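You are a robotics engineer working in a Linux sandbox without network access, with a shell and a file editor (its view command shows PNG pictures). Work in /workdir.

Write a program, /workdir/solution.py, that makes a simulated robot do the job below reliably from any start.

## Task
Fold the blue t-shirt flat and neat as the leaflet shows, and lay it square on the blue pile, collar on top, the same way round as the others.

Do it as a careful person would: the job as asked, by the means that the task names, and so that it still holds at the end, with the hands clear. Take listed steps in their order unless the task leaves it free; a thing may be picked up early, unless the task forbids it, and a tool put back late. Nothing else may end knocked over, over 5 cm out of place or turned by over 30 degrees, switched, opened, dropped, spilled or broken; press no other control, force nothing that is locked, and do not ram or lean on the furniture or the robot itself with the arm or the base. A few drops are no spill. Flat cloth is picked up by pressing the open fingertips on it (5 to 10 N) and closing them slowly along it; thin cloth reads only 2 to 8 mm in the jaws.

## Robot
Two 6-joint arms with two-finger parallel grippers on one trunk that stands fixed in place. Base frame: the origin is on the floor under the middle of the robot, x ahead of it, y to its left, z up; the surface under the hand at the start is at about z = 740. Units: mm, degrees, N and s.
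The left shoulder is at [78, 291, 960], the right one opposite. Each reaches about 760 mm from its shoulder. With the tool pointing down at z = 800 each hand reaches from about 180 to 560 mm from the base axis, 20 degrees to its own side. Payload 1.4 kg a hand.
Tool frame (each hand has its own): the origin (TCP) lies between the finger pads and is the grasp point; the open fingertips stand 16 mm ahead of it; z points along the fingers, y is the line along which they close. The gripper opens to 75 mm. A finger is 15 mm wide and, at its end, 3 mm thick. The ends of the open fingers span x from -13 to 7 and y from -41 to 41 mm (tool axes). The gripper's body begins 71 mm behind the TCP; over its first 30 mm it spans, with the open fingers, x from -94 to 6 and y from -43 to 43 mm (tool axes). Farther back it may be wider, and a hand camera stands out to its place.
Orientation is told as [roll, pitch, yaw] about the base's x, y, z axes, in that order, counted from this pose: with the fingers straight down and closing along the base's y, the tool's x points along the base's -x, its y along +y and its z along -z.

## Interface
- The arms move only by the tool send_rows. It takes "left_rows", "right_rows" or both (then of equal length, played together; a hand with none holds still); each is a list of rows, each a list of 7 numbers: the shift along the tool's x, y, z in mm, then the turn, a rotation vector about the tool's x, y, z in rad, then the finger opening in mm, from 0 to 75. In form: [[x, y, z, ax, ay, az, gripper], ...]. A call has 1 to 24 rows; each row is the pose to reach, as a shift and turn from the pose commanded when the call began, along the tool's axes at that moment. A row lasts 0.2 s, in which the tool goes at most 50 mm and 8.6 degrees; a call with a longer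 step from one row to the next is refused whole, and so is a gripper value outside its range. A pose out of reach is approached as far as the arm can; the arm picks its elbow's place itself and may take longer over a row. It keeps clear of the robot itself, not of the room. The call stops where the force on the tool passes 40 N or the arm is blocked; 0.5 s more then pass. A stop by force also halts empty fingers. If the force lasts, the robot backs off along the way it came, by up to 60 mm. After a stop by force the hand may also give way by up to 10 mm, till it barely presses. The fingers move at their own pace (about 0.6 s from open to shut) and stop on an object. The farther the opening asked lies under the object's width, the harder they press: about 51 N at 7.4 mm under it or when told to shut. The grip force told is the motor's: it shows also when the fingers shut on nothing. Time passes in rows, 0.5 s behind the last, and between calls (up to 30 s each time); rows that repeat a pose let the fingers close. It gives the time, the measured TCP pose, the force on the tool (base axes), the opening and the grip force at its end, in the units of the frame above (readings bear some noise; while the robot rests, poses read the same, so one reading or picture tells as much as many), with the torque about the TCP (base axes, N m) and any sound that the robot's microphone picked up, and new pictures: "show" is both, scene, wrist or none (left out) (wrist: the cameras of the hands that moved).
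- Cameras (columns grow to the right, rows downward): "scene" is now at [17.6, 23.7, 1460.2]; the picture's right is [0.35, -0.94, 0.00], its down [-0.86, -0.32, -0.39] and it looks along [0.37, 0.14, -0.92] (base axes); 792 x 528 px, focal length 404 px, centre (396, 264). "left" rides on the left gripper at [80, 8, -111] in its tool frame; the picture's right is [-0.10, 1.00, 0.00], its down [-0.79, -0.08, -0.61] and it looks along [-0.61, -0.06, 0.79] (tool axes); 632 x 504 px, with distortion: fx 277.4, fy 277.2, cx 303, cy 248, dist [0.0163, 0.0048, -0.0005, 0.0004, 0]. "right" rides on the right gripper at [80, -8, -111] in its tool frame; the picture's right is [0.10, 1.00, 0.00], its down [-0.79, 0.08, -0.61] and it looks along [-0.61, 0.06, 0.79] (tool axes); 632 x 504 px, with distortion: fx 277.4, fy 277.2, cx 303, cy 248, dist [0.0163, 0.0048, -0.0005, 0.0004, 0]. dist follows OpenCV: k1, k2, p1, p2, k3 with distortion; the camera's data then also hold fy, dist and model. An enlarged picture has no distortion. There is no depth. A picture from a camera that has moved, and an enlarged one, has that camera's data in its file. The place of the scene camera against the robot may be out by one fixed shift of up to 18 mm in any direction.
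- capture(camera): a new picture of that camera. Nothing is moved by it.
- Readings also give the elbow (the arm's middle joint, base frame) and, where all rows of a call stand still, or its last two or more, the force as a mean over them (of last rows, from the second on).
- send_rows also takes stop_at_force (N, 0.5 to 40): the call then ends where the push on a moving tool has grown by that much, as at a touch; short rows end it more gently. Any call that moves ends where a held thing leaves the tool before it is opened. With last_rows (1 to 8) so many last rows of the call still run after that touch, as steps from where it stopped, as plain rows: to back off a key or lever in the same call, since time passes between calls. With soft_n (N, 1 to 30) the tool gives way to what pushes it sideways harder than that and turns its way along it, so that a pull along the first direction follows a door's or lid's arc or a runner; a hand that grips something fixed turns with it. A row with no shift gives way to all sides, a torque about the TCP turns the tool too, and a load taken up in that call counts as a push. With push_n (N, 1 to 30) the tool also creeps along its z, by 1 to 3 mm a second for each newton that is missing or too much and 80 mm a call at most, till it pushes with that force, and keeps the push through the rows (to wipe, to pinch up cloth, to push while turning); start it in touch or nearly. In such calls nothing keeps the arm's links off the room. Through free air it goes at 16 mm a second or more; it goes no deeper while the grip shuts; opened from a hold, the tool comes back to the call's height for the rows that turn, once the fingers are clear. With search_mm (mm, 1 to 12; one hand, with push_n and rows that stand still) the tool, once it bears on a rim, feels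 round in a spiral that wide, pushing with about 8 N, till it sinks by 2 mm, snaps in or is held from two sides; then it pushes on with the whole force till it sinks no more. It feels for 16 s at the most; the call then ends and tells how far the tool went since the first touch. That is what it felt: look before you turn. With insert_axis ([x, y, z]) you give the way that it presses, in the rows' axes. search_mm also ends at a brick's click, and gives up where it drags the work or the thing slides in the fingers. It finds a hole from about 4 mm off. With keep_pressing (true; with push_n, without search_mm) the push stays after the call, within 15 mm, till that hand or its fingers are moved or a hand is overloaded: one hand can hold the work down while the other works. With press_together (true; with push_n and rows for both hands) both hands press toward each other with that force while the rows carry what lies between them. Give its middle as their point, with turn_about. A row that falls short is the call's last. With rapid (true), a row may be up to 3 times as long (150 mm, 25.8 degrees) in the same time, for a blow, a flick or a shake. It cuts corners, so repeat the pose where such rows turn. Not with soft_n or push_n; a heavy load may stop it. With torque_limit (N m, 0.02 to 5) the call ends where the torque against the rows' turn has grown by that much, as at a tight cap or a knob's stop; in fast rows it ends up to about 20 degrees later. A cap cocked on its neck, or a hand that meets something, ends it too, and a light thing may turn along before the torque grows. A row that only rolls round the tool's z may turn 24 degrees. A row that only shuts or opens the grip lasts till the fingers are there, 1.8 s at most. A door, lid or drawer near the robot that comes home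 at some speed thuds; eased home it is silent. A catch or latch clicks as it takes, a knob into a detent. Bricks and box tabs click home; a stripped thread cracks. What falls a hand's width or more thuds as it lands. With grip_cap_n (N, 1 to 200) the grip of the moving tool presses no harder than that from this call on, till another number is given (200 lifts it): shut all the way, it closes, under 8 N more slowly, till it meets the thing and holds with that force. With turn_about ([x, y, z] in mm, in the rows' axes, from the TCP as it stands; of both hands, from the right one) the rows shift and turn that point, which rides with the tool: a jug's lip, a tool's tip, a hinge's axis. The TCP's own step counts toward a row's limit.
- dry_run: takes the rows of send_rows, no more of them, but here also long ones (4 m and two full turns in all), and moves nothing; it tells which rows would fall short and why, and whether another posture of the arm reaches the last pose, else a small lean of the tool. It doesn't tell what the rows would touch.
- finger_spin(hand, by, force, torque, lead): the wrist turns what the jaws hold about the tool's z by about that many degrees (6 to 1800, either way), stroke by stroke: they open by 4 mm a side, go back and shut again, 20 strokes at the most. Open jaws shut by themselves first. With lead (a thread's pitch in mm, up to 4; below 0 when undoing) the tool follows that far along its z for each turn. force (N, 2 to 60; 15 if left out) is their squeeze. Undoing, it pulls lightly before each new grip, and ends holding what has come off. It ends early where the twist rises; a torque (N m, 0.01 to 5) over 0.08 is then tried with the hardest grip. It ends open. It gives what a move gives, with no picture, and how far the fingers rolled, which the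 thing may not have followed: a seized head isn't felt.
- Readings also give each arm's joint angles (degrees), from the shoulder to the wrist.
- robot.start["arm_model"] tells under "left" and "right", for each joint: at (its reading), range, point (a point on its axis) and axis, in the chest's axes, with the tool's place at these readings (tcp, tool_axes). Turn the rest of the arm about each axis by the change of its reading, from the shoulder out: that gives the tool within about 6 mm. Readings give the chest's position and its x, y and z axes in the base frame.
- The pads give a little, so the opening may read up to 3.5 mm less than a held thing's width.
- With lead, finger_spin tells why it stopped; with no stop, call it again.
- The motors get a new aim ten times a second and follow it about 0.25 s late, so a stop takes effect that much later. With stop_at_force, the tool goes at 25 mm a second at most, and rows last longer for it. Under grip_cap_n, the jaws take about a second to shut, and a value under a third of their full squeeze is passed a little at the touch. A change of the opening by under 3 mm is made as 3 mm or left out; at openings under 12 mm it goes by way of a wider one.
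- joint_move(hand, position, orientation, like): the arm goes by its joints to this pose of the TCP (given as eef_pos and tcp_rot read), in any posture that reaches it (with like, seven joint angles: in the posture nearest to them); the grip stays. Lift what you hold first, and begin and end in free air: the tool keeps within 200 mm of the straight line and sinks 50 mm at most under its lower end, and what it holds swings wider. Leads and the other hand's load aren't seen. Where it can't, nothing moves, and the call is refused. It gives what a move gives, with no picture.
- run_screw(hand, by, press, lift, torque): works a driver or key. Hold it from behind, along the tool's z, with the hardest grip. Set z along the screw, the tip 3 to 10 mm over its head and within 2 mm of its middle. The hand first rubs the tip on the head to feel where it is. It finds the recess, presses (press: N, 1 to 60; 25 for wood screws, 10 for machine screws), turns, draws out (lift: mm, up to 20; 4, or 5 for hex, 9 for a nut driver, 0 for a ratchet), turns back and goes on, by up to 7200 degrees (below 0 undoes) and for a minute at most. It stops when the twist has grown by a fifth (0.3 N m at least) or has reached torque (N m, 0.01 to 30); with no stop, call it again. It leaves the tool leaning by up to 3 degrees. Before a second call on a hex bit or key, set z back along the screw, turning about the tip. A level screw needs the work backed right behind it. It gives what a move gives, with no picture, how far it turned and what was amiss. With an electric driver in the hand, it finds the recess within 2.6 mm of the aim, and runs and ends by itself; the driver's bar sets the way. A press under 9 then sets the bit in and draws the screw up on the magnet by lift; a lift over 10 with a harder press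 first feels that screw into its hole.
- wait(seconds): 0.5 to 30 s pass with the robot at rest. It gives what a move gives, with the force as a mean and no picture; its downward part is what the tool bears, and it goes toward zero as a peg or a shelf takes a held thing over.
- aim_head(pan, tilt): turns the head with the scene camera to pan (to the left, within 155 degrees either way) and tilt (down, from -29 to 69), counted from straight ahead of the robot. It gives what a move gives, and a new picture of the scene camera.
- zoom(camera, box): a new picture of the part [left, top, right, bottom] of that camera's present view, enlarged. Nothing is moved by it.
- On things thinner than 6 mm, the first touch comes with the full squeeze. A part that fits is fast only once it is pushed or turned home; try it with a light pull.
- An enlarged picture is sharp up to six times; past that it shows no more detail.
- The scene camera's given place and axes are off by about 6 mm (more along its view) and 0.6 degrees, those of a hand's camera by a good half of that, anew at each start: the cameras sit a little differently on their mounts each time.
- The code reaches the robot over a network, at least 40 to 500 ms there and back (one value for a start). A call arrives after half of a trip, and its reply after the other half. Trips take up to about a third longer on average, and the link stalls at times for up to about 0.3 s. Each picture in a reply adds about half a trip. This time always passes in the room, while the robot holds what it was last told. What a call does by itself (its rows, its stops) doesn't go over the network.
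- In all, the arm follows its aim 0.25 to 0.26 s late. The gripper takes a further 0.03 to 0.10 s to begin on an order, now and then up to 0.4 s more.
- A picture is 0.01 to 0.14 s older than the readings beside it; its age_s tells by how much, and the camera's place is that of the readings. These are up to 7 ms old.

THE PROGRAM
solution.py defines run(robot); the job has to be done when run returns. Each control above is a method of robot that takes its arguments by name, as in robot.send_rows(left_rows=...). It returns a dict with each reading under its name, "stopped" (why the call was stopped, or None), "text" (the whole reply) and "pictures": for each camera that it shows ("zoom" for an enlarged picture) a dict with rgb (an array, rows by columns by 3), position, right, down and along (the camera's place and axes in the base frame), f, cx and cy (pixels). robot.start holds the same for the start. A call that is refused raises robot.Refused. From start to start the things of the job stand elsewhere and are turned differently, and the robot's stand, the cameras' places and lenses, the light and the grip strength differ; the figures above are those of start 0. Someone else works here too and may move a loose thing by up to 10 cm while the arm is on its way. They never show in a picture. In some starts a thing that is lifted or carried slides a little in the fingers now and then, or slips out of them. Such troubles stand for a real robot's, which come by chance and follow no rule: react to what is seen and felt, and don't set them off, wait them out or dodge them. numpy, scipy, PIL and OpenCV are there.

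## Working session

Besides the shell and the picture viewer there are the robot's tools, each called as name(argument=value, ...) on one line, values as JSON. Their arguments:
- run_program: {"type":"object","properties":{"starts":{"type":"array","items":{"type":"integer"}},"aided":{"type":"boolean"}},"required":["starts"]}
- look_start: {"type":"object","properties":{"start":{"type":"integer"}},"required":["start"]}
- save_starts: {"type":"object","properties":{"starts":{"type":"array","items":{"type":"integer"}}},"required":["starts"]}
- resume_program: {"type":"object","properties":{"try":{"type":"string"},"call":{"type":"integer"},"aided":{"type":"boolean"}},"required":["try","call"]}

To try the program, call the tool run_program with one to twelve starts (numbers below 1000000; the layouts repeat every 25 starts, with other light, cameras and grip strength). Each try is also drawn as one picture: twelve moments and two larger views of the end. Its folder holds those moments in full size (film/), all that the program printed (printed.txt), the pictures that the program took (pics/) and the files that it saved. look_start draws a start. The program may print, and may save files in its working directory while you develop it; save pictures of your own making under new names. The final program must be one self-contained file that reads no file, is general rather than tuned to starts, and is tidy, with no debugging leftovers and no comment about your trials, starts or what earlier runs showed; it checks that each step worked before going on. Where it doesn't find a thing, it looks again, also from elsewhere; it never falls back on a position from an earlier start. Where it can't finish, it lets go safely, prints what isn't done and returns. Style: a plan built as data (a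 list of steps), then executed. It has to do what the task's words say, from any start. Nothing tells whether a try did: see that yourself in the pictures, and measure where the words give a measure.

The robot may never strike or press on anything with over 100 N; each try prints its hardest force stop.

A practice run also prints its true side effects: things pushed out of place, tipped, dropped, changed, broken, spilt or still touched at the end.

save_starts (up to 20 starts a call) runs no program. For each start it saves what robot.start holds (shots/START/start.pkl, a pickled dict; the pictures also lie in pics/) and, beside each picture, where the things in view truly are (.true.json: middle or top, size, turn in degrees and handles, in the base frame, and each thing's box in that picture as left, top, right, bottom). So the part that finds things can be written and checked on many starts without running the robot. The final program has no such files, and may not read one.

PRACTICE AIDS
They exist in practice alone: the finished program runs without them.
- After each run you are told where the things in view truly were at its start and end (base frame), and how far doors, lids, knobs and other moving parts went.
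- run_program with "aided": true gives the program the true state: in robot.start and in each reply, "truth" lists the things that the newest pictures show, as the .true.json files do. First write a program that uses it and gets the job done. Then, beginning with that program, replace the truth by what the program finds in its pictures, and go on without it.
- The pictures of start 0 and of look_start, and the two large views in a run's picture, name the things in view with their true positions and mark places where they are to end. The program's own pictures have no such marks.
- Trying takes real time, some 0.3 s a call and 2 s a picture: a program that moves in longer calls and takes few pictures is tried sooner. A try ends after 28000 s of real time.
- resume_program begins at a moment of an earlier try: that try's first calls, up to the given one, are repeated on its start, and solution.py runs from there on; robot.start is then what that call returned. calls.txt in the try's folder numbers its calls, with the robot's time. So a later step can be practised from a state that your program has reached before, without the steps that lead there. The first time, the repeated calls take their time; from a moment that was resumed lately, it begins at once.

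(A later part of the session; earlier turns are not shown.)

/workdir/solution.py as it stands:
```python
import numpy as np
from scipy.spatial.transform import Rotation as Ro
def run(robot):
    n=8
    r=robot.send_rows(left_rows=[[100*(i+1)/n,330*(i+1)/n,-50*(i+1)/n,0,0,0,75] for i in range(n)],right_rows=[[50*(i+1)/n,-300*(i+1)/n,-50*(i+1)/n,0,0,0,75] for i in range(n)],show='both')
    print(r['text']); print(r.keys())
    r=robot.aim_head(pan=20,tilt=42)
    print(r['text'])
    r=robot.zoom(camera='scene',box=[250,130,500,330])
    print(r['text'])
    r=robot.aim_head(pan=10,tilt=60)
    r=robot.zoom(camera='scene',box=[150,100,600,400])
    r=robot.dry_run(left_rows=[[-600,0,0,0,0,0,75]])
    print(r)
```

View /workdir/runs/004_start5/film.png

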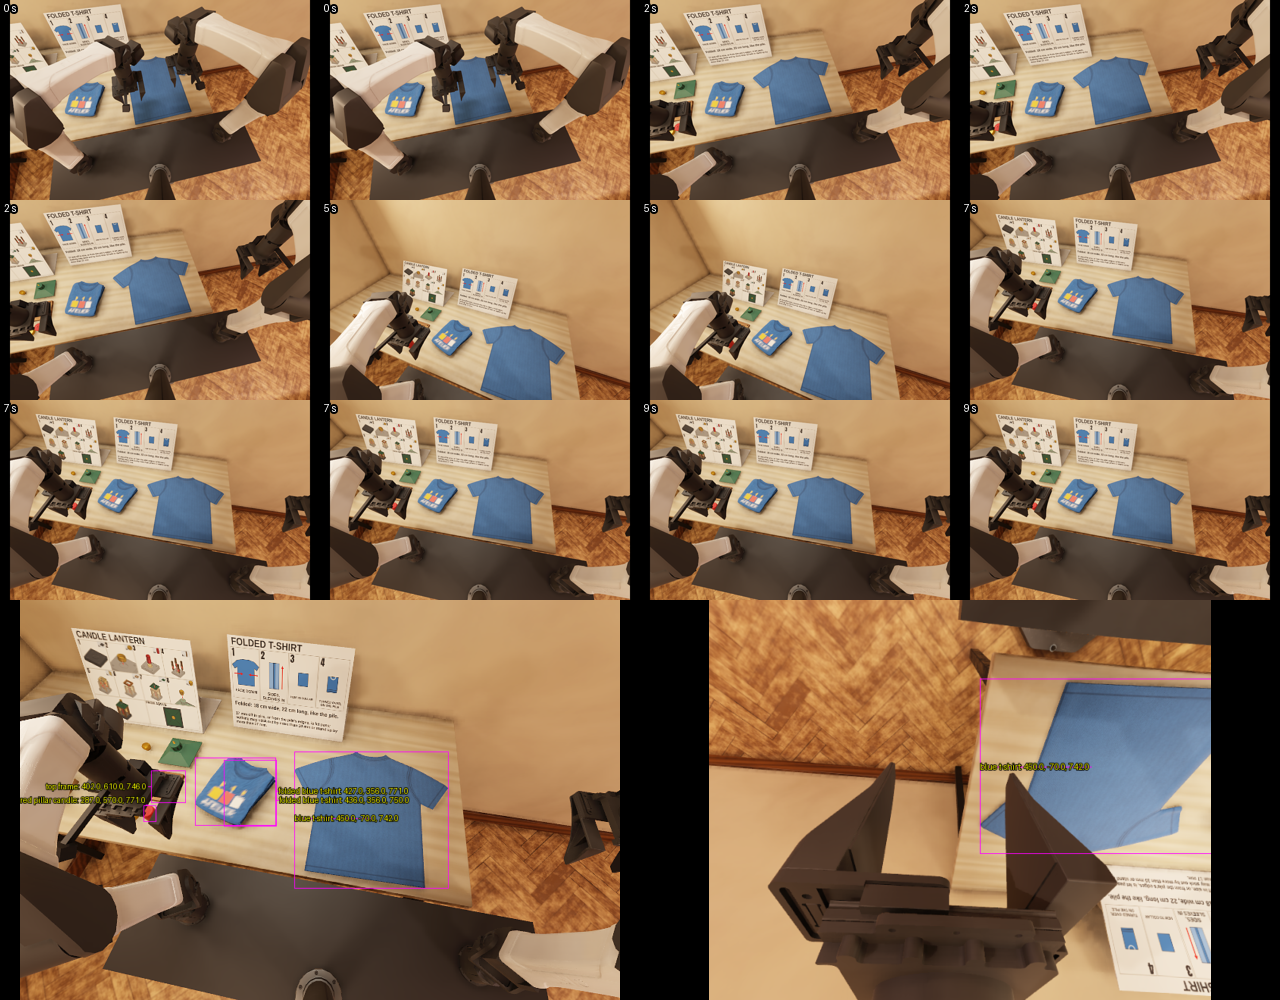

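View /workdir/runs/004_start5/pics/003_zoom.png

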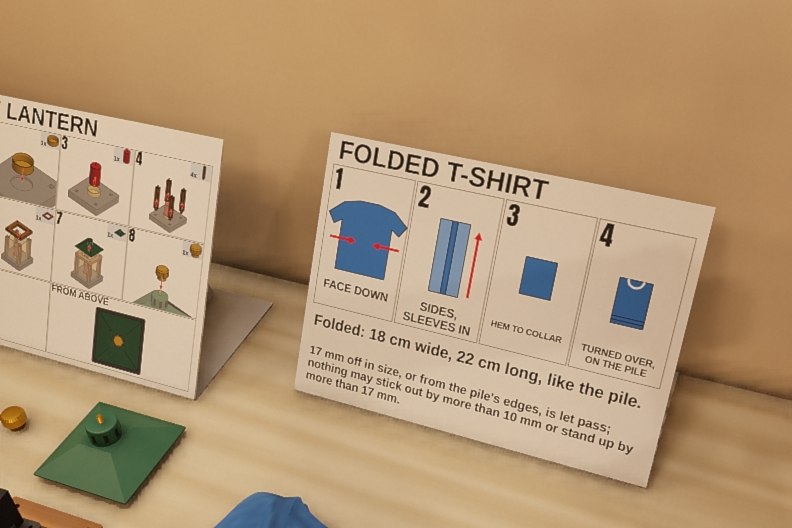

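View /workdir/runs/004_start5/pics/005_zoom.png

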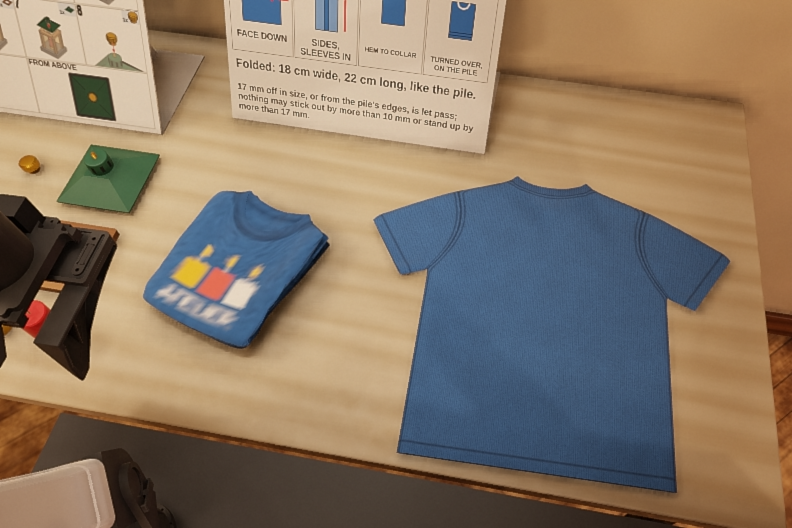

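```bash
mkdir -p /workdir/dev; cd /workdir/dev; cat > kin.py <<'E'
import numpy as np, pickle
from scipy.spatial.transform import Rotation as Ro
DOWN=np.diag([-1.,1,-1])
class Chain:
    def __init__(s,m,chest=(0,0,960.)):
        k=[0,1,3,4,5,6]
        s.at=np.array(m['at'])[k]; s.rng=np.array(m['range'])[k]
        s.pt=np.array(m['point'])[k]+chest; s.ax=np.array(m['axis'])[k]; s.ax/=np.linalg.norm(s.ax,axis=1)[:,None]
        s.tcp=np.array(m['tcp'])+chest; s.R=np.array(m['tool_axes']).T
    def fk(s,q):
        R=np.eye(3);t=np.zeros(3);P=[];A=[]
        for p,a,d in zip(s.pt,s.ax,np.radians(q-s.at)):
            P.append(R@p+t);A.append(R@a)
            K=np.array([[0,-a[2],a[1]],[a[2],0,-a[0]],[-a[1],a[0],0]])
            r=np.eye(3)+np.sin(d)*K+(1-np.cos(d))*K@K
            t=R@(p-r@p)+t;R=R@r
        return R@s.tcp+t,R@s.R,np.array(P),np.array(A)
    def ik(s,p,R,q=None):
        q=(s.at if q is None else q).copy()
        for i in range(60):
            x,M,P,A=s.fk(q)
            e=np.r_[p-x,200*Ro.from_matrix(R@M.T).as_rotvec()]
            if np.linalg.norm(e)<.3: break
            J=np.vstack([np.cross(A,x-P).T,200*A.T])
            d=np.degrees(np.linalg.solve(J.T@J+100*np.eye(6),J.T@e))
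            q=np.clip(q+d*min(1,20/np.abs(d).max()),s.rng[:,0],s.rng[:,1])
        return q,np.linalg.norm(e)
if __name__=='__main__':
    d=pickle.load(open('../shots/0/start.pkl','rb'))
    c=Chain(d['arm_model']['left'])
    x,M,P,A=c.fk(np.array([0,0,90,0,90,0.]));np.set_printoptions(precision=1,suppress=True);print(x,M,P,A,sep='\n')
    for tilt in [-30,-15,0,15,30,45,60,75,90]:
        for z in [756,800,850,900,1000,1050]:
            R=Ro.from_euler('y',-tilt,degrees=True).as_matrix()@DOWN
            ok=[];q=None
            for r in range(0,800,10):
                qq,e=c.ik(np.array([60+r,300,z]),R,np.array([0,20,90,50,90,0.]))
                if e<1: ok.append(r)
            print(tilt,z,(ok[0],ok[-1],len(ok)==(ok[-1]-ok[0])/10+1) if ok else None,end=' | ')
        print()
E
python3 kin.py
```

```text
[ 565.3  300.  1240. ]
[[ 0. -0.  1.]
 [ 0.  1.  0.]
 [-1.  0.  0.]]
[[  60.   300.   919.1]
 [  80.   300.   960. ]
 [  80.   300.  1224. ]
 [ 325.   300.  1284. ]
 [ 399.   300.  1323.5]
 [ 434.3  300.  1284. ]]
[[ 0.  0. -1.]
 [-0.  1.  0.]
 [-0.  1. -0.]
 [-0.  1.  0.]
 [-0. -0.  1.]
 [-1. -0. -0.]]
-30 756 (0, 350, True) | -30 800 (0, 340, True) | -30 850 (0, 310, True) | -30 900 (0, 260, True) | -30 1000 None | -30 1050 None | 
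-15 756 (0, 420, True) | -15 800 (0, 420, True) | -15 850 (0, 400, True) | -15 900 (0, 360, True) | -15 1000 None | -15 1050 None | 
0 756 (60, 490, True) | 0 800 (10, 480, True) | 0 850 (0, 470, True) | 0 900 (0, 450, True) | 0 1000 (90, 350, True) | 0 1050 None | 
15 756 (120, 550, True) | 15 800 (20, 550, False) | 15 850 (10, 530, True) | 15 900 (10, 520, True) | 15 1000 (70, 460, True) | 15 1050 (120, 410, True) | 
30 756 (190, 610, True) | 30 800 (150, 610, True) | 30 850 (70, 600, True) | 30 900 (40, 590, True) | 30 1000 (50, 540, True) | 30 1050 (80, 500, True) | 
45 756 (250, 670, True) | 45 800 (240, 670, True) | 45 850 (140, 660, True) | 45 900 (110, 650, True) | 45 1000 (40, 610, True) | 45 1050 (50, 580, True) | 
60 756 (320, 720, True) | 60 800 (300, 720, True) | 60 850 (280, 720, True) | 60 900 (180, 710, True) | 60 1000 (110, 680, True) | 60 1050 (30, 660, True) | 
75 756 (460, 740, True) | 75 800 (420, 750, True) | 75 850 (340, 750, True) | 75 900 (320, 750, True) | 75 1000 (190, 730, True) | 75 1050 (150, 720, True) | 
90 756 (580, 750, True) | 90 800 (560, 760, True) | 90 850 (530, 770, True) | 90 900 (470, 770, True) | 90 1000 (240, 770, False) | 90 1050 (220, 750, True) | 
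```

```bash
cd /workdir/dev; cat > lib0.py <<'E'
import numpy as np, cv2, time, pickle
from scipy.spatial.transform import Rotation as Ro
np.set_printoptions(precision=1,suppress=True,linewidth=200)
DOWN=np.diag([-1.,1,-1])
def rz(a): return Ro.from_euler('z',a,degrees=True).as_matrix()
def ry(a): return Ro.from_euler('y',a,degrees=True).as_matrix()
def rx(a): return Ro.from_euler('x',a,degrees=True).as_matrix()
def ori(yaw=0,tilt=0,roll=0): return rz(yaw)@ry(-tilt)@rx(roll)@DOWN
def rot_of(rpy): return Ro.from_euler('xyz',rpy,degrees=True).as_matrix()@DOWN
def rpy_of(R): return Ro.from_matrix(R@DOWN).as_euler('xyz',degrees=True)
def V(*a): return np.array(a,float)
class Bot:
    def __init__(s,robot):
        s.r=robot; s.last=robot.start; s.cmd={}; s.gap={}
        for h in('left','right'):
            s.cmd[h]=s.meas(h); s.gap[h]=min(75,s.last[h+'_finger_gap'])
    def meas(s,h): return np.array(s.last[h+'_eef_pos'],float),rot_of(s.last[h+'_tcp_rot'])
    def log(s,tag,hs):
        L=s.last
        for h in hs:
            print(f"{tag} t={L['clock']} {h} cmd {s.cmd[h][0]} {rpy_of(s.cmd[h][1])} meas {L[h+'_eef_pos']} {L[h+'_tcp_rot']} F {L[h+'_force']} gap {L[h+'_finger_gap']} gf {L[h+'_gripper_force']}")
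        if L['stopped']: print('  STOPPED',L['stopped'])
        for l in L['text'].split('\n'):
            k=l.split(':')[0]
            if not any(k.endswith(x) for x in('clock','eef_pos','tcp_rot','_force','torque','finger_gap','joint angles','elbow','chest position','chest axes','tilt',"z of")): print('  >',l)
    def go(s,paths,step=30,ang=7,tag='go',hold=0,**kw):
        """paths: {hand:[(p,R,gap),...]} same number of waypoints"""
        hs=list(paths); cur={h:(*s.cmd[h],s.gap[h]) for h in hs}; seq={h:[] for h in hs}
        for k in range(len(paths[hs[0]])):
            n=1;tg={}
            for h in hs:
                p,R,g=paths[h][k]; p0,R0,g0=cur[h]
                p=p0 if p is None else np.array(p,float); R=R0 if R is None else R; g=g0 if g is None else g
                w=Ro.from_matrix(R0.T@R).as_rotvec(); tg[h]=(p,R,g,w)
                n=max(n,int(np.ceil(np.linalg.norm(p-p0)/step)),int(np.ceil(np.degrees(np.linalg.norm(w))/ang)))
            for h in hs:
                p,R,g,w=tg[h]; p0,R0,g0=cur[h]
                for i in range(1,n+1):
                    u=i/n; seq[h].append((p0+(p-p0)*u,R0@Ro.from_rotvec(w*u).as_matrix(),g0+(g-g0)*u))
                cur[h]=(p,R,g)
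        for h in hs: seq[h]+= [seq[h][-1]]*hold
        N=len(seq[hs[0]]); show=kw.pop('show',None)
        for a in range(0,N,24):
            args={}
            for h in hs:
                p0,R0=s.cmd[h]
                args[h+'_rows']=[[*map(float,R0.T@(p-p0)),*map(float,Ro.from_matrix(R0.T@R).as_rotvec()),float(np.clip(g,0,75))] for p,R,g in seq[h][a:a+24]]
            if show and a+24>=N: args['show']=show
            s.last=s.r.send_rows(**args,**kw)
            for h in hs:
                p,R,g=seq[h][a:a+24][-1]; s.cmd[h]=(p,R); s.gap[h]=g
            s.log(tag,hs)
            if s.last['stopped']: break
        return s.last
    def sync(s,h): s.cmd[h]=(s.meas(h)[0],s.cmd[h][1])
def truth(L,name='blue t-shirt'):
    return [t for t in L.get('truth',[]) if t['name']==name]
def shirt_frame(L):
    t=truth(L)[0]; oc=np.array(t['own_corners']); h=(oc[0]+oc[1])/2; n=np.array(t['neck'])
    a=np.degrees(np.arctan2(*(n-h)[1::-1])); R=rz(a); h[2]=740
    return (lambda u,v,z=0: h+R@V(u,v,z)),a
PARK={'left':(V(200,480,980),ori(30,0),75),'right':(V(200,-480,980),ori(-30,0),75)}
E
cat > e1.py <<'E'
def run(robot):
    b=Bot(robot); S,a=shirt_frame(robot.start)
    b.go({'left':[PARK['left']],'right':[(S(200,-150,120),ori(a),40)]},step=45)
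    robot.aim_head(pan=-15,tilt=60)
    h='right'
    b.go({h:[(S(200,-148,40),None,40)]},show='wrist')
    for z in (30,25,20,15,12,9,6):
        b.go({h:[(S(200,-148,z),None,40)]},hold=2,tag='down')
    robot.capture(camera=h)
    b.go({h:[(None,None,g) for g in (35,30,25,20,15,10,5,0,0,0)]},show='both',tag='close')
    b.go({h:[(S(200,-148,70),None,0)]},step=10,show='both')
    b.go({h:[(S(200,-90,85),None,0),(S(200,-50,65),None,0),(S(200,-25,30),None,0)]},step=10,show='both')
    b.go({h:[(None,None,40)]},show='both',hold=2)
    b.go({h:[(S(200,-25,120),None,40),PARK[h]]},show='both')
    robot.zoom(camera='scene',box=[230,130,560,350])
E
cat lib0.py e1.py > ../solution.py
```

```text
(no output)
```

run_program(starts=[5], aided=true)

```text
start 5: the program ran to its end; ended at 39 s after 17 calls; force stops 0; side effects: none; picture: runs/005_start5/film.png
truly, at the start (base frame, mm): blue t-shirt middle [450.0, -70.0, 742.0], its own corners (two of the hem, then the upper outer ends) [[225.0, -245.0, 742.0], [213.0, 88.0, 742.0], [556.0, 187.0, 743.0], [574.0, -318.0, 743.0]], the middle of its top edge [653.0, -62.0, 742.0], 100% lying open; folded blue t-shirt middle [427.0, 356.0, 771.0], turned -106.0 degrees; folded blue t-shirt middle [436.0, 356.0, 750.0], turned -108.0 degrees
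truly, at the end (base frame, mm): blue t-shirt middle [444.0, -67.0, 745.0], its own corners (two of the hem, then the upper outer ends) [[284.0, -229.0, 742.0], [215.0, 62.0, 742.0], [551.0, 166.0, 742.0], [473.0, -243.0, 741.0]], the middle of its top edge [646.0, -84.0, 742.0], 82% lying open; red pillar candle middle [287.0, 570.0, 771.0], turned 90.0 degrees; candle socket middle [287.0, 655.0, 748.0], turned 90.0 degrees; folded blue t-shirt middle [427.0, 356.0, 771.0], turned -106.0 degrees; top frame middle [402.0, 610.0, 746.0], turned -90.0 degrees; folded blue t-shirt middle [436.0, 356.0, 750.0], turned -108.0 degrees; lantern roof middle [547.0, 610.0, 772.0], turned -90.0 degrees; lantern base middle [407.0, 780.0, 752.0], turned -90.0 degrees
.  2.2] meas [425.2, -218.6, 780.8] [-0.1, 0.1, 2.2] F [-0.2, -0.7, 0.5] gap 40.2 gf 0.1
down t=8.0 right cmd [ 424.5 -218.8  770. ] [0.  0.  2.2] meas [425.1, -218.4, 771.2] [-0.1, 0.2, 2.2] F [0.0, 0.7, 0.3] gap 40.2 gf 0.1
  > left_mean force: [-0.39, -0.03, -0.1]
  > right_mean force: [-0.24, -0.21, 0.76]
down t=9.6 right cmd [ 424.5 -218.8  765. ] [0.  0.  2.2] meas [425.0, -218.9, 766.4] [-0.1, 0.2, 2.1] F [-0.9, 0.6, 0.7] gap 40.2 gf 0.0
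  > left_mean force: [-0.08, 0.13, -0.06]
  > right_mean force: [-0.42, 0.08, 0.38]
down t=11.2 right cmd [ 424.5 -218.8  760. ] [0.  0.  2.2] meas [425.2, -218.7, 761.3] [-0.1, 0.2, 2.1] F [0.2, 0.1, 0.3] gap 40.2 gf 0.0
  > left_mean force: [-0.23, 0.04, 0.04]
  > right_mean force: [-0.08, 0.07, 0.14]
down t=12.7 right cmd [ 424.5 -218.8  755. ] [0.  0.  2.2] meas [425.0, -219.3, 757.4] [-0.1, 0.2, 2.1] F [-0.1, -0.2, 3.7] gap 40.2 gf 0.1
  > left_mean force: [-0.25, 0.28, -0.26]
  > right_mean force: [-0.7, -0.35, 4.34]
down t=14.3 right cmd [ 424.5 -218.8  752. ] [0.  0.  2.2] meas [424.8, -218.8, 756.7] [-0.1, 0.3, 2.1] F [-0.9, -0.2, 8.7] gap 39.8 gf 0.1
  > left_mean force: [-0.02, -0.04, 0.09]
  > right_mean force: [-0.71, -0.76, 8.45]
down t=15.9 right cmd [ 424.5 -218.8  749. ] [0.  0.  2.2] meas [424.4, -218.3, 755.7] [0.2, 0.5, 2.1] F [0.3, -1.0, 13.7] gap 39.8 gf 0.1
  > left_mean force: [-0.31, -0.11, -0.13]
  > right_mean force: [-0.64, -1.14, 13.48]
down t=17.4 right cmd [ 424.5 -218.8  746. ] [0.  0.  2.2] meas [424.2, -218.2, 755.2] [0.4, 0.6, 2.1] F [-0.1, -1.4, 16.4] gap 39.8 gf 0.1
  > left_mean force: [-0.1, -0.09, -0.18]
  > right_mean force: [0.52, -1.54, 17.22]
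close t=22.8 right cmd [ 424.5 -218.8  746. ] [0.  0.  2.2] meas [422.9, -211.4, 755.3] [2.3, 0.5, 1.8] F [1.7, 1.3, 17.9] gap 3.1 gf 34.4
  > left_mean force: [-0.16, -0.1, -0.02]
  > right_mean force: [1.11, 0.84, 17.78]
go t=25.6 right cmd [ 424.5 -218.8  810. ] [0.  0.  2.2] meas [424.3, -217.6, 808.9] [0.4, 0.2, 1.9] F [-0.5, 1.2, 0.2] gap 3.1 gf 33.5
go t=30.2 right cmd [419.8 -95.9 770. ] [0.  0.  2.2] meas [418.9, -96.6, 770.9] [0.3, 0.4, 2.3] F [-0.3, 0.3, 0.4] gap 3.1 gf 33.7
go t=32.5 right cmd [419.8 -95.9 770. ] [0.  0.  2.2] meas [418.7, -96.7, 770.0] [0.3, 0.3, 2.3] F [0.2, 0.5, -0.3] gap 40.2 gf 0.1
  > left_mean force: [0.09, 0.13, 0.13]
  > right_mean force: [0.66, 0.34, -0.05]
go t=37.6 right cmd [ 200. -480.  980.] [  0.   0. -30.] meas [197.2, -481.3, 981.6] [-0.3, -0.3, -30.1] F [-0.4, 0.0, -0.2] gap 74.9 gf 0.1
```

```bash
cd /workdir; d=$(ls -d runs/* | tail -1); echo $d; cat $d/printed.txt; ls $d/pics/*.png
```

```text
runs/005_start5
go t=2.9 left cmd [200. 480. 980.] [ 0.  0. 30.] meas [200.0, 480.2, 980.4] [0.3, -0.2, 30.0] F [-0.1, 1.5, 0.7] gap 74.9 gf 0.0
go t=2.9 right cmd [ 424.6 -220.8  860. ] [0.  0.  2.2] meas [423.8, -220.7, 861.8] [-0.1, 0.3, 2.0] F [-1.7, -0.4, -0.3] gap 40.2 gf 0.1
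go t=6.2 right cmd [ 424.5 -218.8  780. ] [0.  0.  2.2] meas [425.2, -218.6, 780.8] [-0.1, 0.1, 2.2] F [-0.2, -0.7, 0.5] gap 40.2 gf 0.1
down t=8.0 right cmd [ 424.5 -218.8  770. ] [0.  0.  2.2] meas [425.1, -218.4, 771.2] [-0.1, 0.2, 2.2] F [0.0, 0.7, 0.3] gap 40.2 gf 0.1
  > left_mean force: [-0.39, -0.03, -0.1]
  > right_mean force: [-0.24, -0.21, 0.76]
down t=9.6 right cmd [ 424.5 -218.8  765. ] [0.  0.  2.2] meas [425.0, -218.9, 766.4] [-0.1, 0.2, 2.1] F [-0.9, 0.6, 0.7] gap 40.2 gf 0.0
  > left_mean force: [-0.08, 0.13, -0.06]
  > right_mean force: [-0.42, 0.08, 0.38]
down t=11.2 right cmd [ 424.5 -218.8  760. ] [0.  0.  2.2] meas [425.2, -218.7, 761.3] [-0.1, 0.2, 2.1] F [0.2, 0.1, 0.3] gap 40.2 gf 0.0
  > left_mean force: [-0.23, 0.04, 0.04]
  > right_mean force: [-0.08, 0.07, 0.14]
down t=12.7 right cmd [ 424.5 -218.8  755. ] [0.  0.  2.2] meas [425.0, -219.3, 757.4] [-0.1, 0.2, 2.1] F [-0.1, -0.2, 3.7] gap 40.2 gf 0.1
  > left_mean force: [-0.25, 0.28, -0.26]
  > right_mean force: [-0.7, -0.35, 4.34]
down t=14.3 right cmd [ 424.5 -218.8  752. ] [0.  0.  2.2] meas [424.8, -218.8, 756.7] [-0.1, 0.3, 2.1] F [-0.9, -0.2, 8.7] gap 39.8 gf 0.1
  > left_mean force: [-0.02, -0.04, 0.09]
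  > right_mean force: [-0.71, -0.76, 8.45]
down t=15.9 right cmd [ 424.5 -218.8  749. ] [0.  0.  2.2] meas [424.4, -218.3, 755.7] [0.2, 0.5, 2.1] F [0.3, -1.0, 13.7] gap 39.8 gf 0.1
  > left_mean force: [-0.31, -0.11, -0.13]
  > right_mean force: [-0.64, -1.14, 13.48]
down t=17.4 right cmd [ 424.5 -218.8  746. ] [0.  0.  2.2] meas [424.2, -218.2, 755.2] [0.4, 0.6, 2.1] F [-0.1, -1.4, 16.4] gap 39.8 gf 0.1
  > left_mean force: [-0.1, -0.09, -0.18]
  > right_mean force: [0.52, -1.54, 17.22]
close t=22.8 right cmd [ 424.5 -218.8  746. ] [0.  0.  2.2] meas [422.9, -211.4, 755.3] [2.3, 0.5, 1.8] F [1.7, 1.3, 17.9] gap 3.1 gf 34.4
  > left_mean force: [-0.16, -0.1, -0.02]
  > right_mean force: [1.11, 0.84, 17.78]
go t=25.6 right cmd [ 424.5 -218.8  810. ] [0.  0.  2.2] meas [424.3, -217.6, 808.9] [0.4, 0.2, 1.9] F [-0.5, 1.2, 0.2] gap 3.1 gf 33.5
go t=30.2 right cmd [419.8 -95.9 770. ] [0.  0.  2.2] meas [418.9, -96.6, 770.9] [0.3, 0.4, 2.3] F [-0.3, 0.3, 0.4] gap 3.1 gf 33.7
go t=32.5 right cmd [419.8 -95.9 770. ] [0.  0.  2.2] meas [418.7, -96.7, 770.0] [0.3, 0.3, 2.3] F [0.2, 0.5, -0.3] gap 40.2 gf 0.1
  > left_mean force: [0.09, 0.13, 0.13]
  > right_mean force: [0.66, 0.34, -0.05]
go t=37.6 right cmd [ 200. -480.  980.] [  0.   0. -30.] meas [197.2, -481.3, 981.6] [-0.3, -0.3, -30.1] F [-0.4, 0.0, -0.2] gap 74.9 gf 0.1
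runs/005_start5/pics/000_left.png
runs/005_start5/pics/000_right.png
runs/005_start5/pics/000_scene.png
runs/005_start5/pics/002_scene.png
runs/005_start5/pics/003_right.png
runs/005_start5/pics/013_right.png
runs/005_start5/pics/014_right.png
runs/005_start5/pics/014_scene.png
runs/005_start5/pics/015_right.png
runs/005_start5/pics/015_scene.png
runs/005_start5/pics/016_right.png
runs/005_start5/pics/016_scene.png
runs/005_start5/pics/017_right.png
runs/005_start5/pics/017_scene.png
runs/005_start5/pics/018_right.png
runs/005_start5/pics/018_scene.png
runs/005_start5/pics/019_zoom.png
```

```bash
cd /workdir/dev; cat > mont.py <<'E'
import sys,glob
from PIL import Image,ImageDraw
def mont(files,out='/workdir/pics/m.png',cols=3,w=528):
    ims=[Image.open(f).convert('RGB') for f in files]
    h=max(int(i.height*w/i.width) for i in ims)
    W=Image.new('RGB',(w*cols,h*((len(ims)+cols-1)//cols)))
    for k,(f,i) in enumerate(zip(files,ims)):
        i=i.resize((w,int(i.height*w/i.width)),Image.LANCZOS); ImageDraw.Draw(i).text((4,4),'/'.join(f.split('/')[-3:]).replace('pics/',''),fill=(255,255,0))
        W.paste(i,(w*(k%cols),h*(k//cols)))
    W.save(out)
if __name__=='__main__':
    mont(sys.argv[3:],cols=int(sys.argv[1]),w=int(sys.argv[2]))
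E
cd ../runs/005_start5/pics; python3 /workdir/dev/mont.py 3 528 013_right.png 014_right.png 015_right.png 016_right.png 017_right.png 019_zoom.png
```

```text
(no output)
```

View /workdir/pics/m.png

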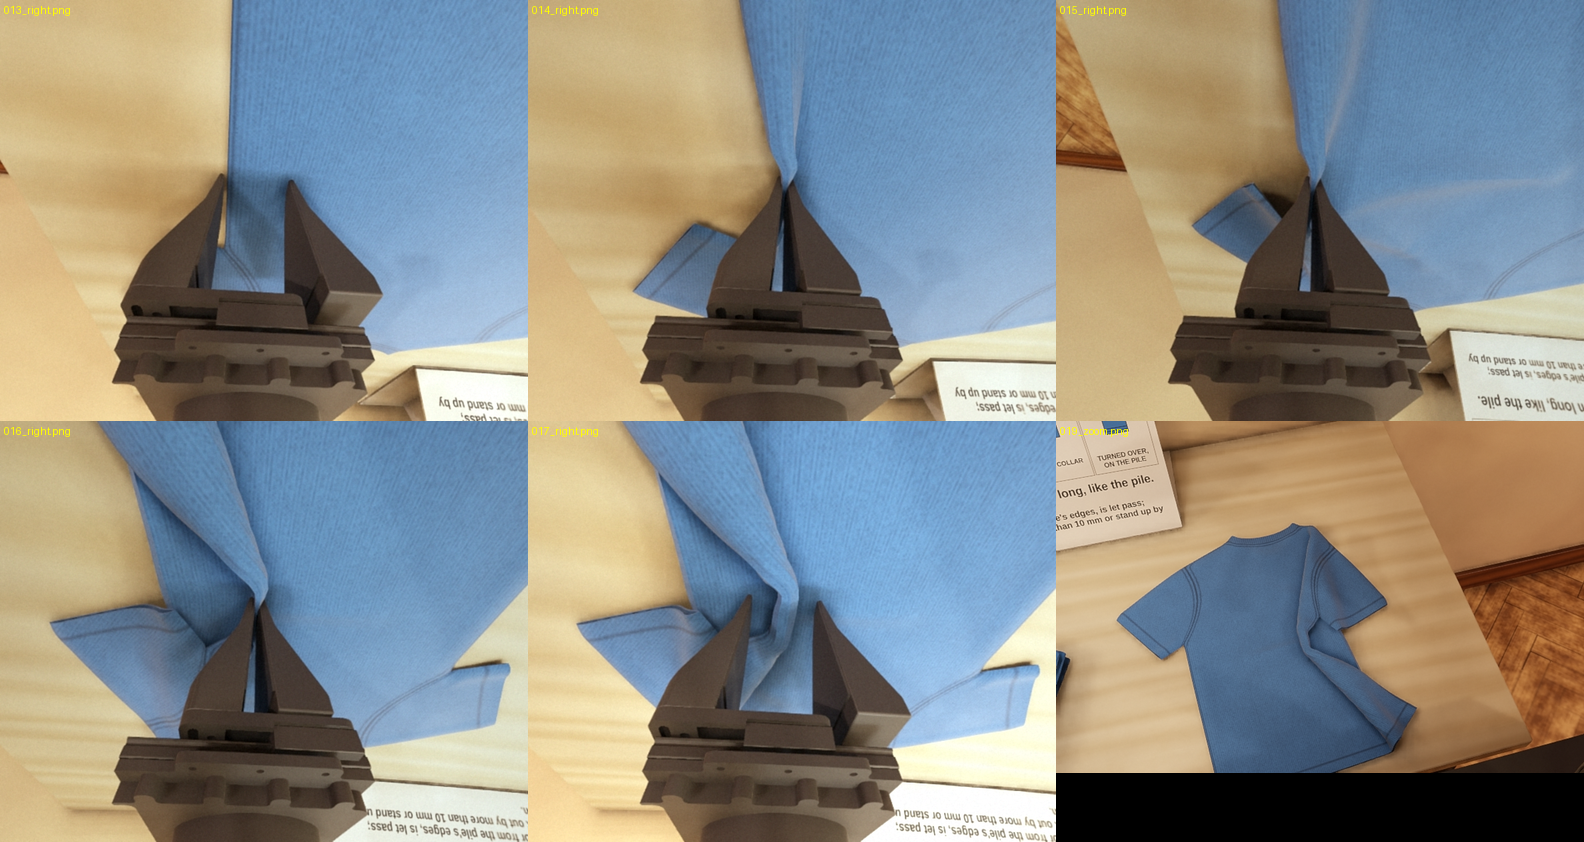

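```bash
which gcc g++ cc clang tcc rustc go as ld; python3 --version; python3 -c "import numba" ; python3 -c "import matplotlib"; cd /workdir/dev; cat > rect.py <<'E'
import numpy as np,cv2,json,sys
def load(f):
    c=json.load(open(f.replace('.png','.json'))); c={k:(np.array(v) if isinstance(v,list) else v) for k,v in c.items()}
    c['rgb']=cv2.imread(f)[:,:,::-1].copy(); return c
def proj(c,P):
    d=P-c['position']; z=d@c['along']; x=d@c['right']/z; y=d@c['down']/z
    if 'dist' in c:
        k1,k2,p1,p2,k3=c['dist']; r=x*x+y*y; s=1+k1*r+k2*r*r
        x,y=x*s+2*p1*x*y+p2*(r+2*x*x),y*s+p1*(r+2*y*y)+2*p2*x*y
    return np.stack([c['cx']+c['f']*x,c['cy']+c.get('fy',c['f'])*y],-1)
def top(c,z=742,x0=100,x1=820,y0=-450,y1=650,s=1.,grid=True):
    X,Y=np.meshgrid(np.arange(x1,x0,-1/s),np.arange(y1,y0,-1/s),indexing='ij')
    uv=proj(c,np.stack([X,Y,np.full_like(X,z)],-1)).astype(np.float32)
    im=cv2.remap(c['rgb'],uv[...,0],uv[...,1],cv2.INTER_CUBIC)
    if grid:
        for x in range(-(-x0//50)*50,x1,50):
            for y in range(-(-y0//50)*50,y1,50): cv2.circle(im,(int((y1-y)*s),int((x1-x)*s)),1,(255,0,0),-1)
            cv2.putText(im,str(x),(0,int((x1-x)*s)+4),0,.4,(255,255,255))
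        for y in range(-(-y0//50)*50,y1,50): cv2.putText(im,str(y),(int((y1-y)*s)-12,12),0,.4,(255,255,255))
    return im
if __name__=='__main__':
    a=[int(v) for v in sys.argv[2:]]
    cv2.imwrite('/workdir/pics/m.png',top(load(sys.argv[1]),*a,s=1.4)[:,:,::-1])
E
python3 rect.py ../runs/004_start5/pics/005_zoom.png
```

```text
Python 3.13.15which: no gcc in (/usr/local/sbin:/usr/local/bin:/usr/sbin:/usr/bin:/sbin:/bin)
which: no g++ in (/usr/local/sbin:/usr/local/bin:/usr/sbin:/usr/bin:/sbin:/bin)
which: no cc in (/usr/local/sbin:/usr/local/bin:/usr/sbin:/usr/bin:/sbin:/bin)
which: no clang in (/usr/local/sbin:/usr/local/bin:/usr/sbin:/usr/bin:/sbin:/bin)
which: no tcc in (/usr/local/sbin:/usr/local/bin:/usr/sbin:/usr/bin:/sbin:/bin)
which: no rustc in (/usr/local/sbin:/usr/local/bin:/usr/sbin:/usr/bin:/sbin:/bin)
which: no go in (/usr/local/sbin:/usr/local/bin:/usr/sbin:/usr/bin:/sbin:/bin)
which: no as in (/usr/local/sbin:/usr/local/bin:/usr/sbin:/usr/bin:/sbin:/bin)
which: no ld in (/usr/local/sbin:/usr/local/bin:/usr/sbin:/usr/bin:/sbin:/bin)
Traceback (most recent call last):
  File "<string>", line 1, in <module>
    import numba
ModuleNotFoundError: No module named 'numba'
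Traceback (most recent call last):
  File "<string>", line 1, in <module>
    import matplotlib
ModuleNotFoundError: No module named 'matplotlib'
```

View /workdir/pics/m.png

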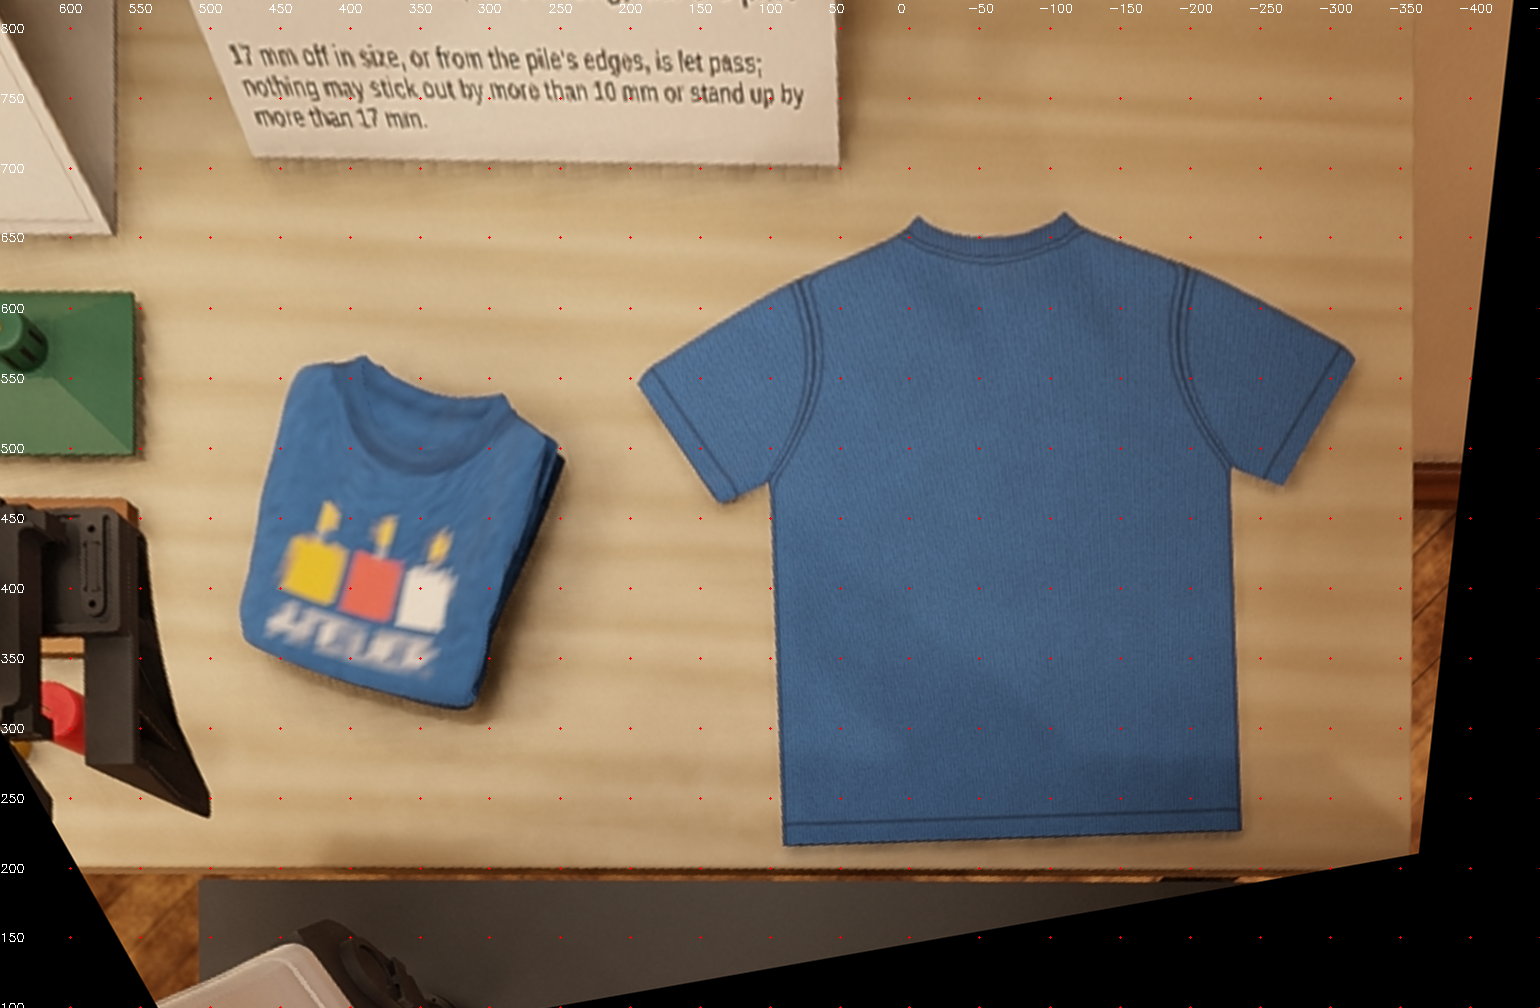

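save_starts(starts=[30,55,80,105,130,155])

```text
shots/30: start.pkl, pics/000_scene.true.json, pics/000_right.true.json, pics/000_left.true.json
shots/55: start.pkl, pics/000_scene.true.json, pics/000_right.true.json, pics/000_left.true.json
shots/80: start.pkl, pics/000_scene.true.json, pics/000_right.true.json, pics/000_left.true.json
shots/105: start.pkl, pics/000_scene.true.json, pics/000_right.true.json, pics/000_left.true.json
shots/130: start.pkl, pics/000_scene.true.json, pics/000_right.true.json, pics/000_left.true.json
shots/155: start.pkl, pics/000_scene.true.json, pics/000_right.true.json, pics/000_left.true.json
```

```bash
cd /workdir; for s in 5 30 55 80 105 130 155; do python3 -c "
import pickle;d=pickle.load(open('shots/$s/start.pkl','rb'));print($s,d['pictures']['scene']['f'],d['left_eef_pos'],d['pictures']['left']['f'],d['pictures']['left']['cx'],d['pictures']['left']['cy'])"; cat shots/$s/pics/000_scene.true.json | cut -c1-120; echo; done
```

```text
5 346.7 [268.1, 54.2, 952.5] 277.4 303.0 248.0
{"time_s": 0.0, "things": [{"name": "blue t-shirt", "centre": [450.0, -70.0, 742.0], "corners": [[213.0, 88.0, 742.0], [

30 368.2 [256.3, 92.5, 1020.9] 277.4 303.0 248.0
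{"time_s": 0.0, "things": [{"name": "blue t-shirt", "centre": [450.0, -70.0, 742.0], "corners": [[213.0, 88.0, 742.0], [

55 310.8 [262.7, 72.4, 987.4] 277.4 303.0 248.0
{"time_s": 0.0, "things": [{"name": "blue t-shirt", "centre": [450.0, -70.0, 742.0], "corners": [[213.0, 88.0, 742.0], [

80 323.0 [315.0, 113.1, 991.5] 277.4 303.0 248.0
{"time_s": 0.0, "things": [{"name": "blue t-shirt", "centre": [450.0, -70.0, 742.0], "corners": [[213.0, 88.0, 742.0], [

105 368.4 [254.2, 97.9, 1015.9] 277.4 303.0 248.0
{"time_s": 0.0, "things": [{"name": "blue t-shirt", "centre": [450.0, -70.0, 742.0], "corners": [[213.0, 88.0, 742.0], [

130 319.8 [261.9, 79.8, 1016.2] 277.4 303.0 248.0
{"time_s": 0.0, "things": [{"name": "blue t-shirt", "centre": [450.0, -70.0, 742.0], "corners": [[213.0, 88.0, 742.0], [

155 377.1 [256.6, 91.9, 1012.6] 277.4 303.0 248.0
{"time_s": 0.0, "things": [{"name": "blue t-shirt", "centre": [450.0, -70.0, 742.0], "corners": [[213.0, 88.0, 742.0], [
```

```bash
cd /workdir/dev; cat >> lib0.py <<'E'
TIP=16.
def tcp(tip,R): return np.array(tip,float)-TIP*R[:,2]
def press(b,hs,want=8.,step=6.):
    """lower until each hand bears about want newtons"""
    f0={h:b.last[h+'_force'][2] for h in hs}; F={h:0 for h in hs}
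    for it in range(8):
        dz={h:(step if F[h]<2.5 else (want-F[h])/1.3) for h in hs}
        if all(abs(want-F[h])<2.5 for h in hs): break
        L=b.go({h:[(b.cmd[h][0]-V(0,0,dz[h]),None,None)] for h in hs},hold=1,tag='press')
        F={h:L[h+'_force'][2]-f0[h] for h in hs}
    return F
def close(b,inward,n=6,show=None):
    """inward: {hand: shift of the TCP while it closes}"""
    return b.go({h:[(b.cmd[h][0]+d*min(1,i/n),None,b.gap[h]*max(0,1-i/n)) for i in range(1,n+3)] for h,d in inward.items()},tag='close',show=show)
def shot(robot,S=None):
    return robot.zoom(camera='scene',box=[210,100,600,360])
def variant(robot,fs): return fs.index(round(robot.start['pictures']['scene']['f'],1))
E
cat > e2.py <<'E'
def run(robot):
    b=Bot(robot); S,a=shirt_frame(robot.start)
    k=variant(robot,[346.7,368.2,310.8,323.0])
    OP,HK,ENDZ=[(36,.7,18),(28,.7,18),(36,.5,12),(44,.85,25)][k]
    robot.aim_head(pan=-8,tilt=60)
    for s in (-1,1):
        far,near=('right','left') if s<0 else ('left','right')
        R={far:ori(a,28 if s<0 else 35),near:ori(a+s*45,28 if s<0 else 5)}
        inw={far:rz(a)@V(0,-s,0),near:rz(a)@V(.707,-s*.707,0)}
        corner={far:S(335,s*256),near:S(0,s*166)}
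        c={h:corner[h]+inw[h]*(OP/2-2) for h in R}
        if s>0: b.go({'left':[(V(400,300,950),ori(0,10),None)],'right':[(V(300,-200,950),ori(0,0),None)]},step=45)
        else: b.go({'left':[(V(280,100,950),ori(-20,0),None)],'right':[(V(400,-300,950),ori(0,10),None)]},step=45)
        b.go({h:[(tcp(c[h]+V(0,0,60),R[h]),R[h],OP),(tcp(c[h]+V(0,0,8),R[h]),None,None)] for h in R},step=45)
        press(b,list(R))
        robot.capture(camera=far);robot.capture(camera=near)
        close(b,{h:inw[h]*OP/2 for h in R},show='wrist')
        g={h:c[h]+inw[h]*OP/2 for h in R}
        ax=rz(a)@V(0,s,0); paths={}
        for h in R:
            r=(g[h]-S(0,s*90))@ax
            paths[h]=[(tcp(g[h]+ax*r*(np.cos(t)-1)+V(0,0,HK*r*np.sin(t)+4+(ENDZ-4)*t/np.pi),R[h]),None,0) for t in np.linspace(0,np.pi,19)[1:]]
        b.go({h:paths[h][:9] for h in R},show='scene')
        b.go({h:paths[h][9:] for h in R},show='both')
        b.go({h:[(None,None,30)]*2+[(b.cmd[h][0]-ax*20+V(0,0,5),None,30),(b.cmd[h][0]-ax*25+V(0,0,70),None,30)] for h in R},step=15)
        if s<0: b.go({'left':[(V(280,100,950),ori(-20,0),None),PARK['left']],'right':[(V(450,-250,950),ori(0,20),None),PARK['right']]},step=45)
        else: b.go({'right':[(V(280,-200,950),ori(20,0),None),PARK['right']],'left':[(V(450,250,950),ori(0,20),None),PARK['left']]},step=45)
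        print(truth(shot(robot)))
E
cat lib0.py e2.py > ../solution.py
```

```text
(no output)
```

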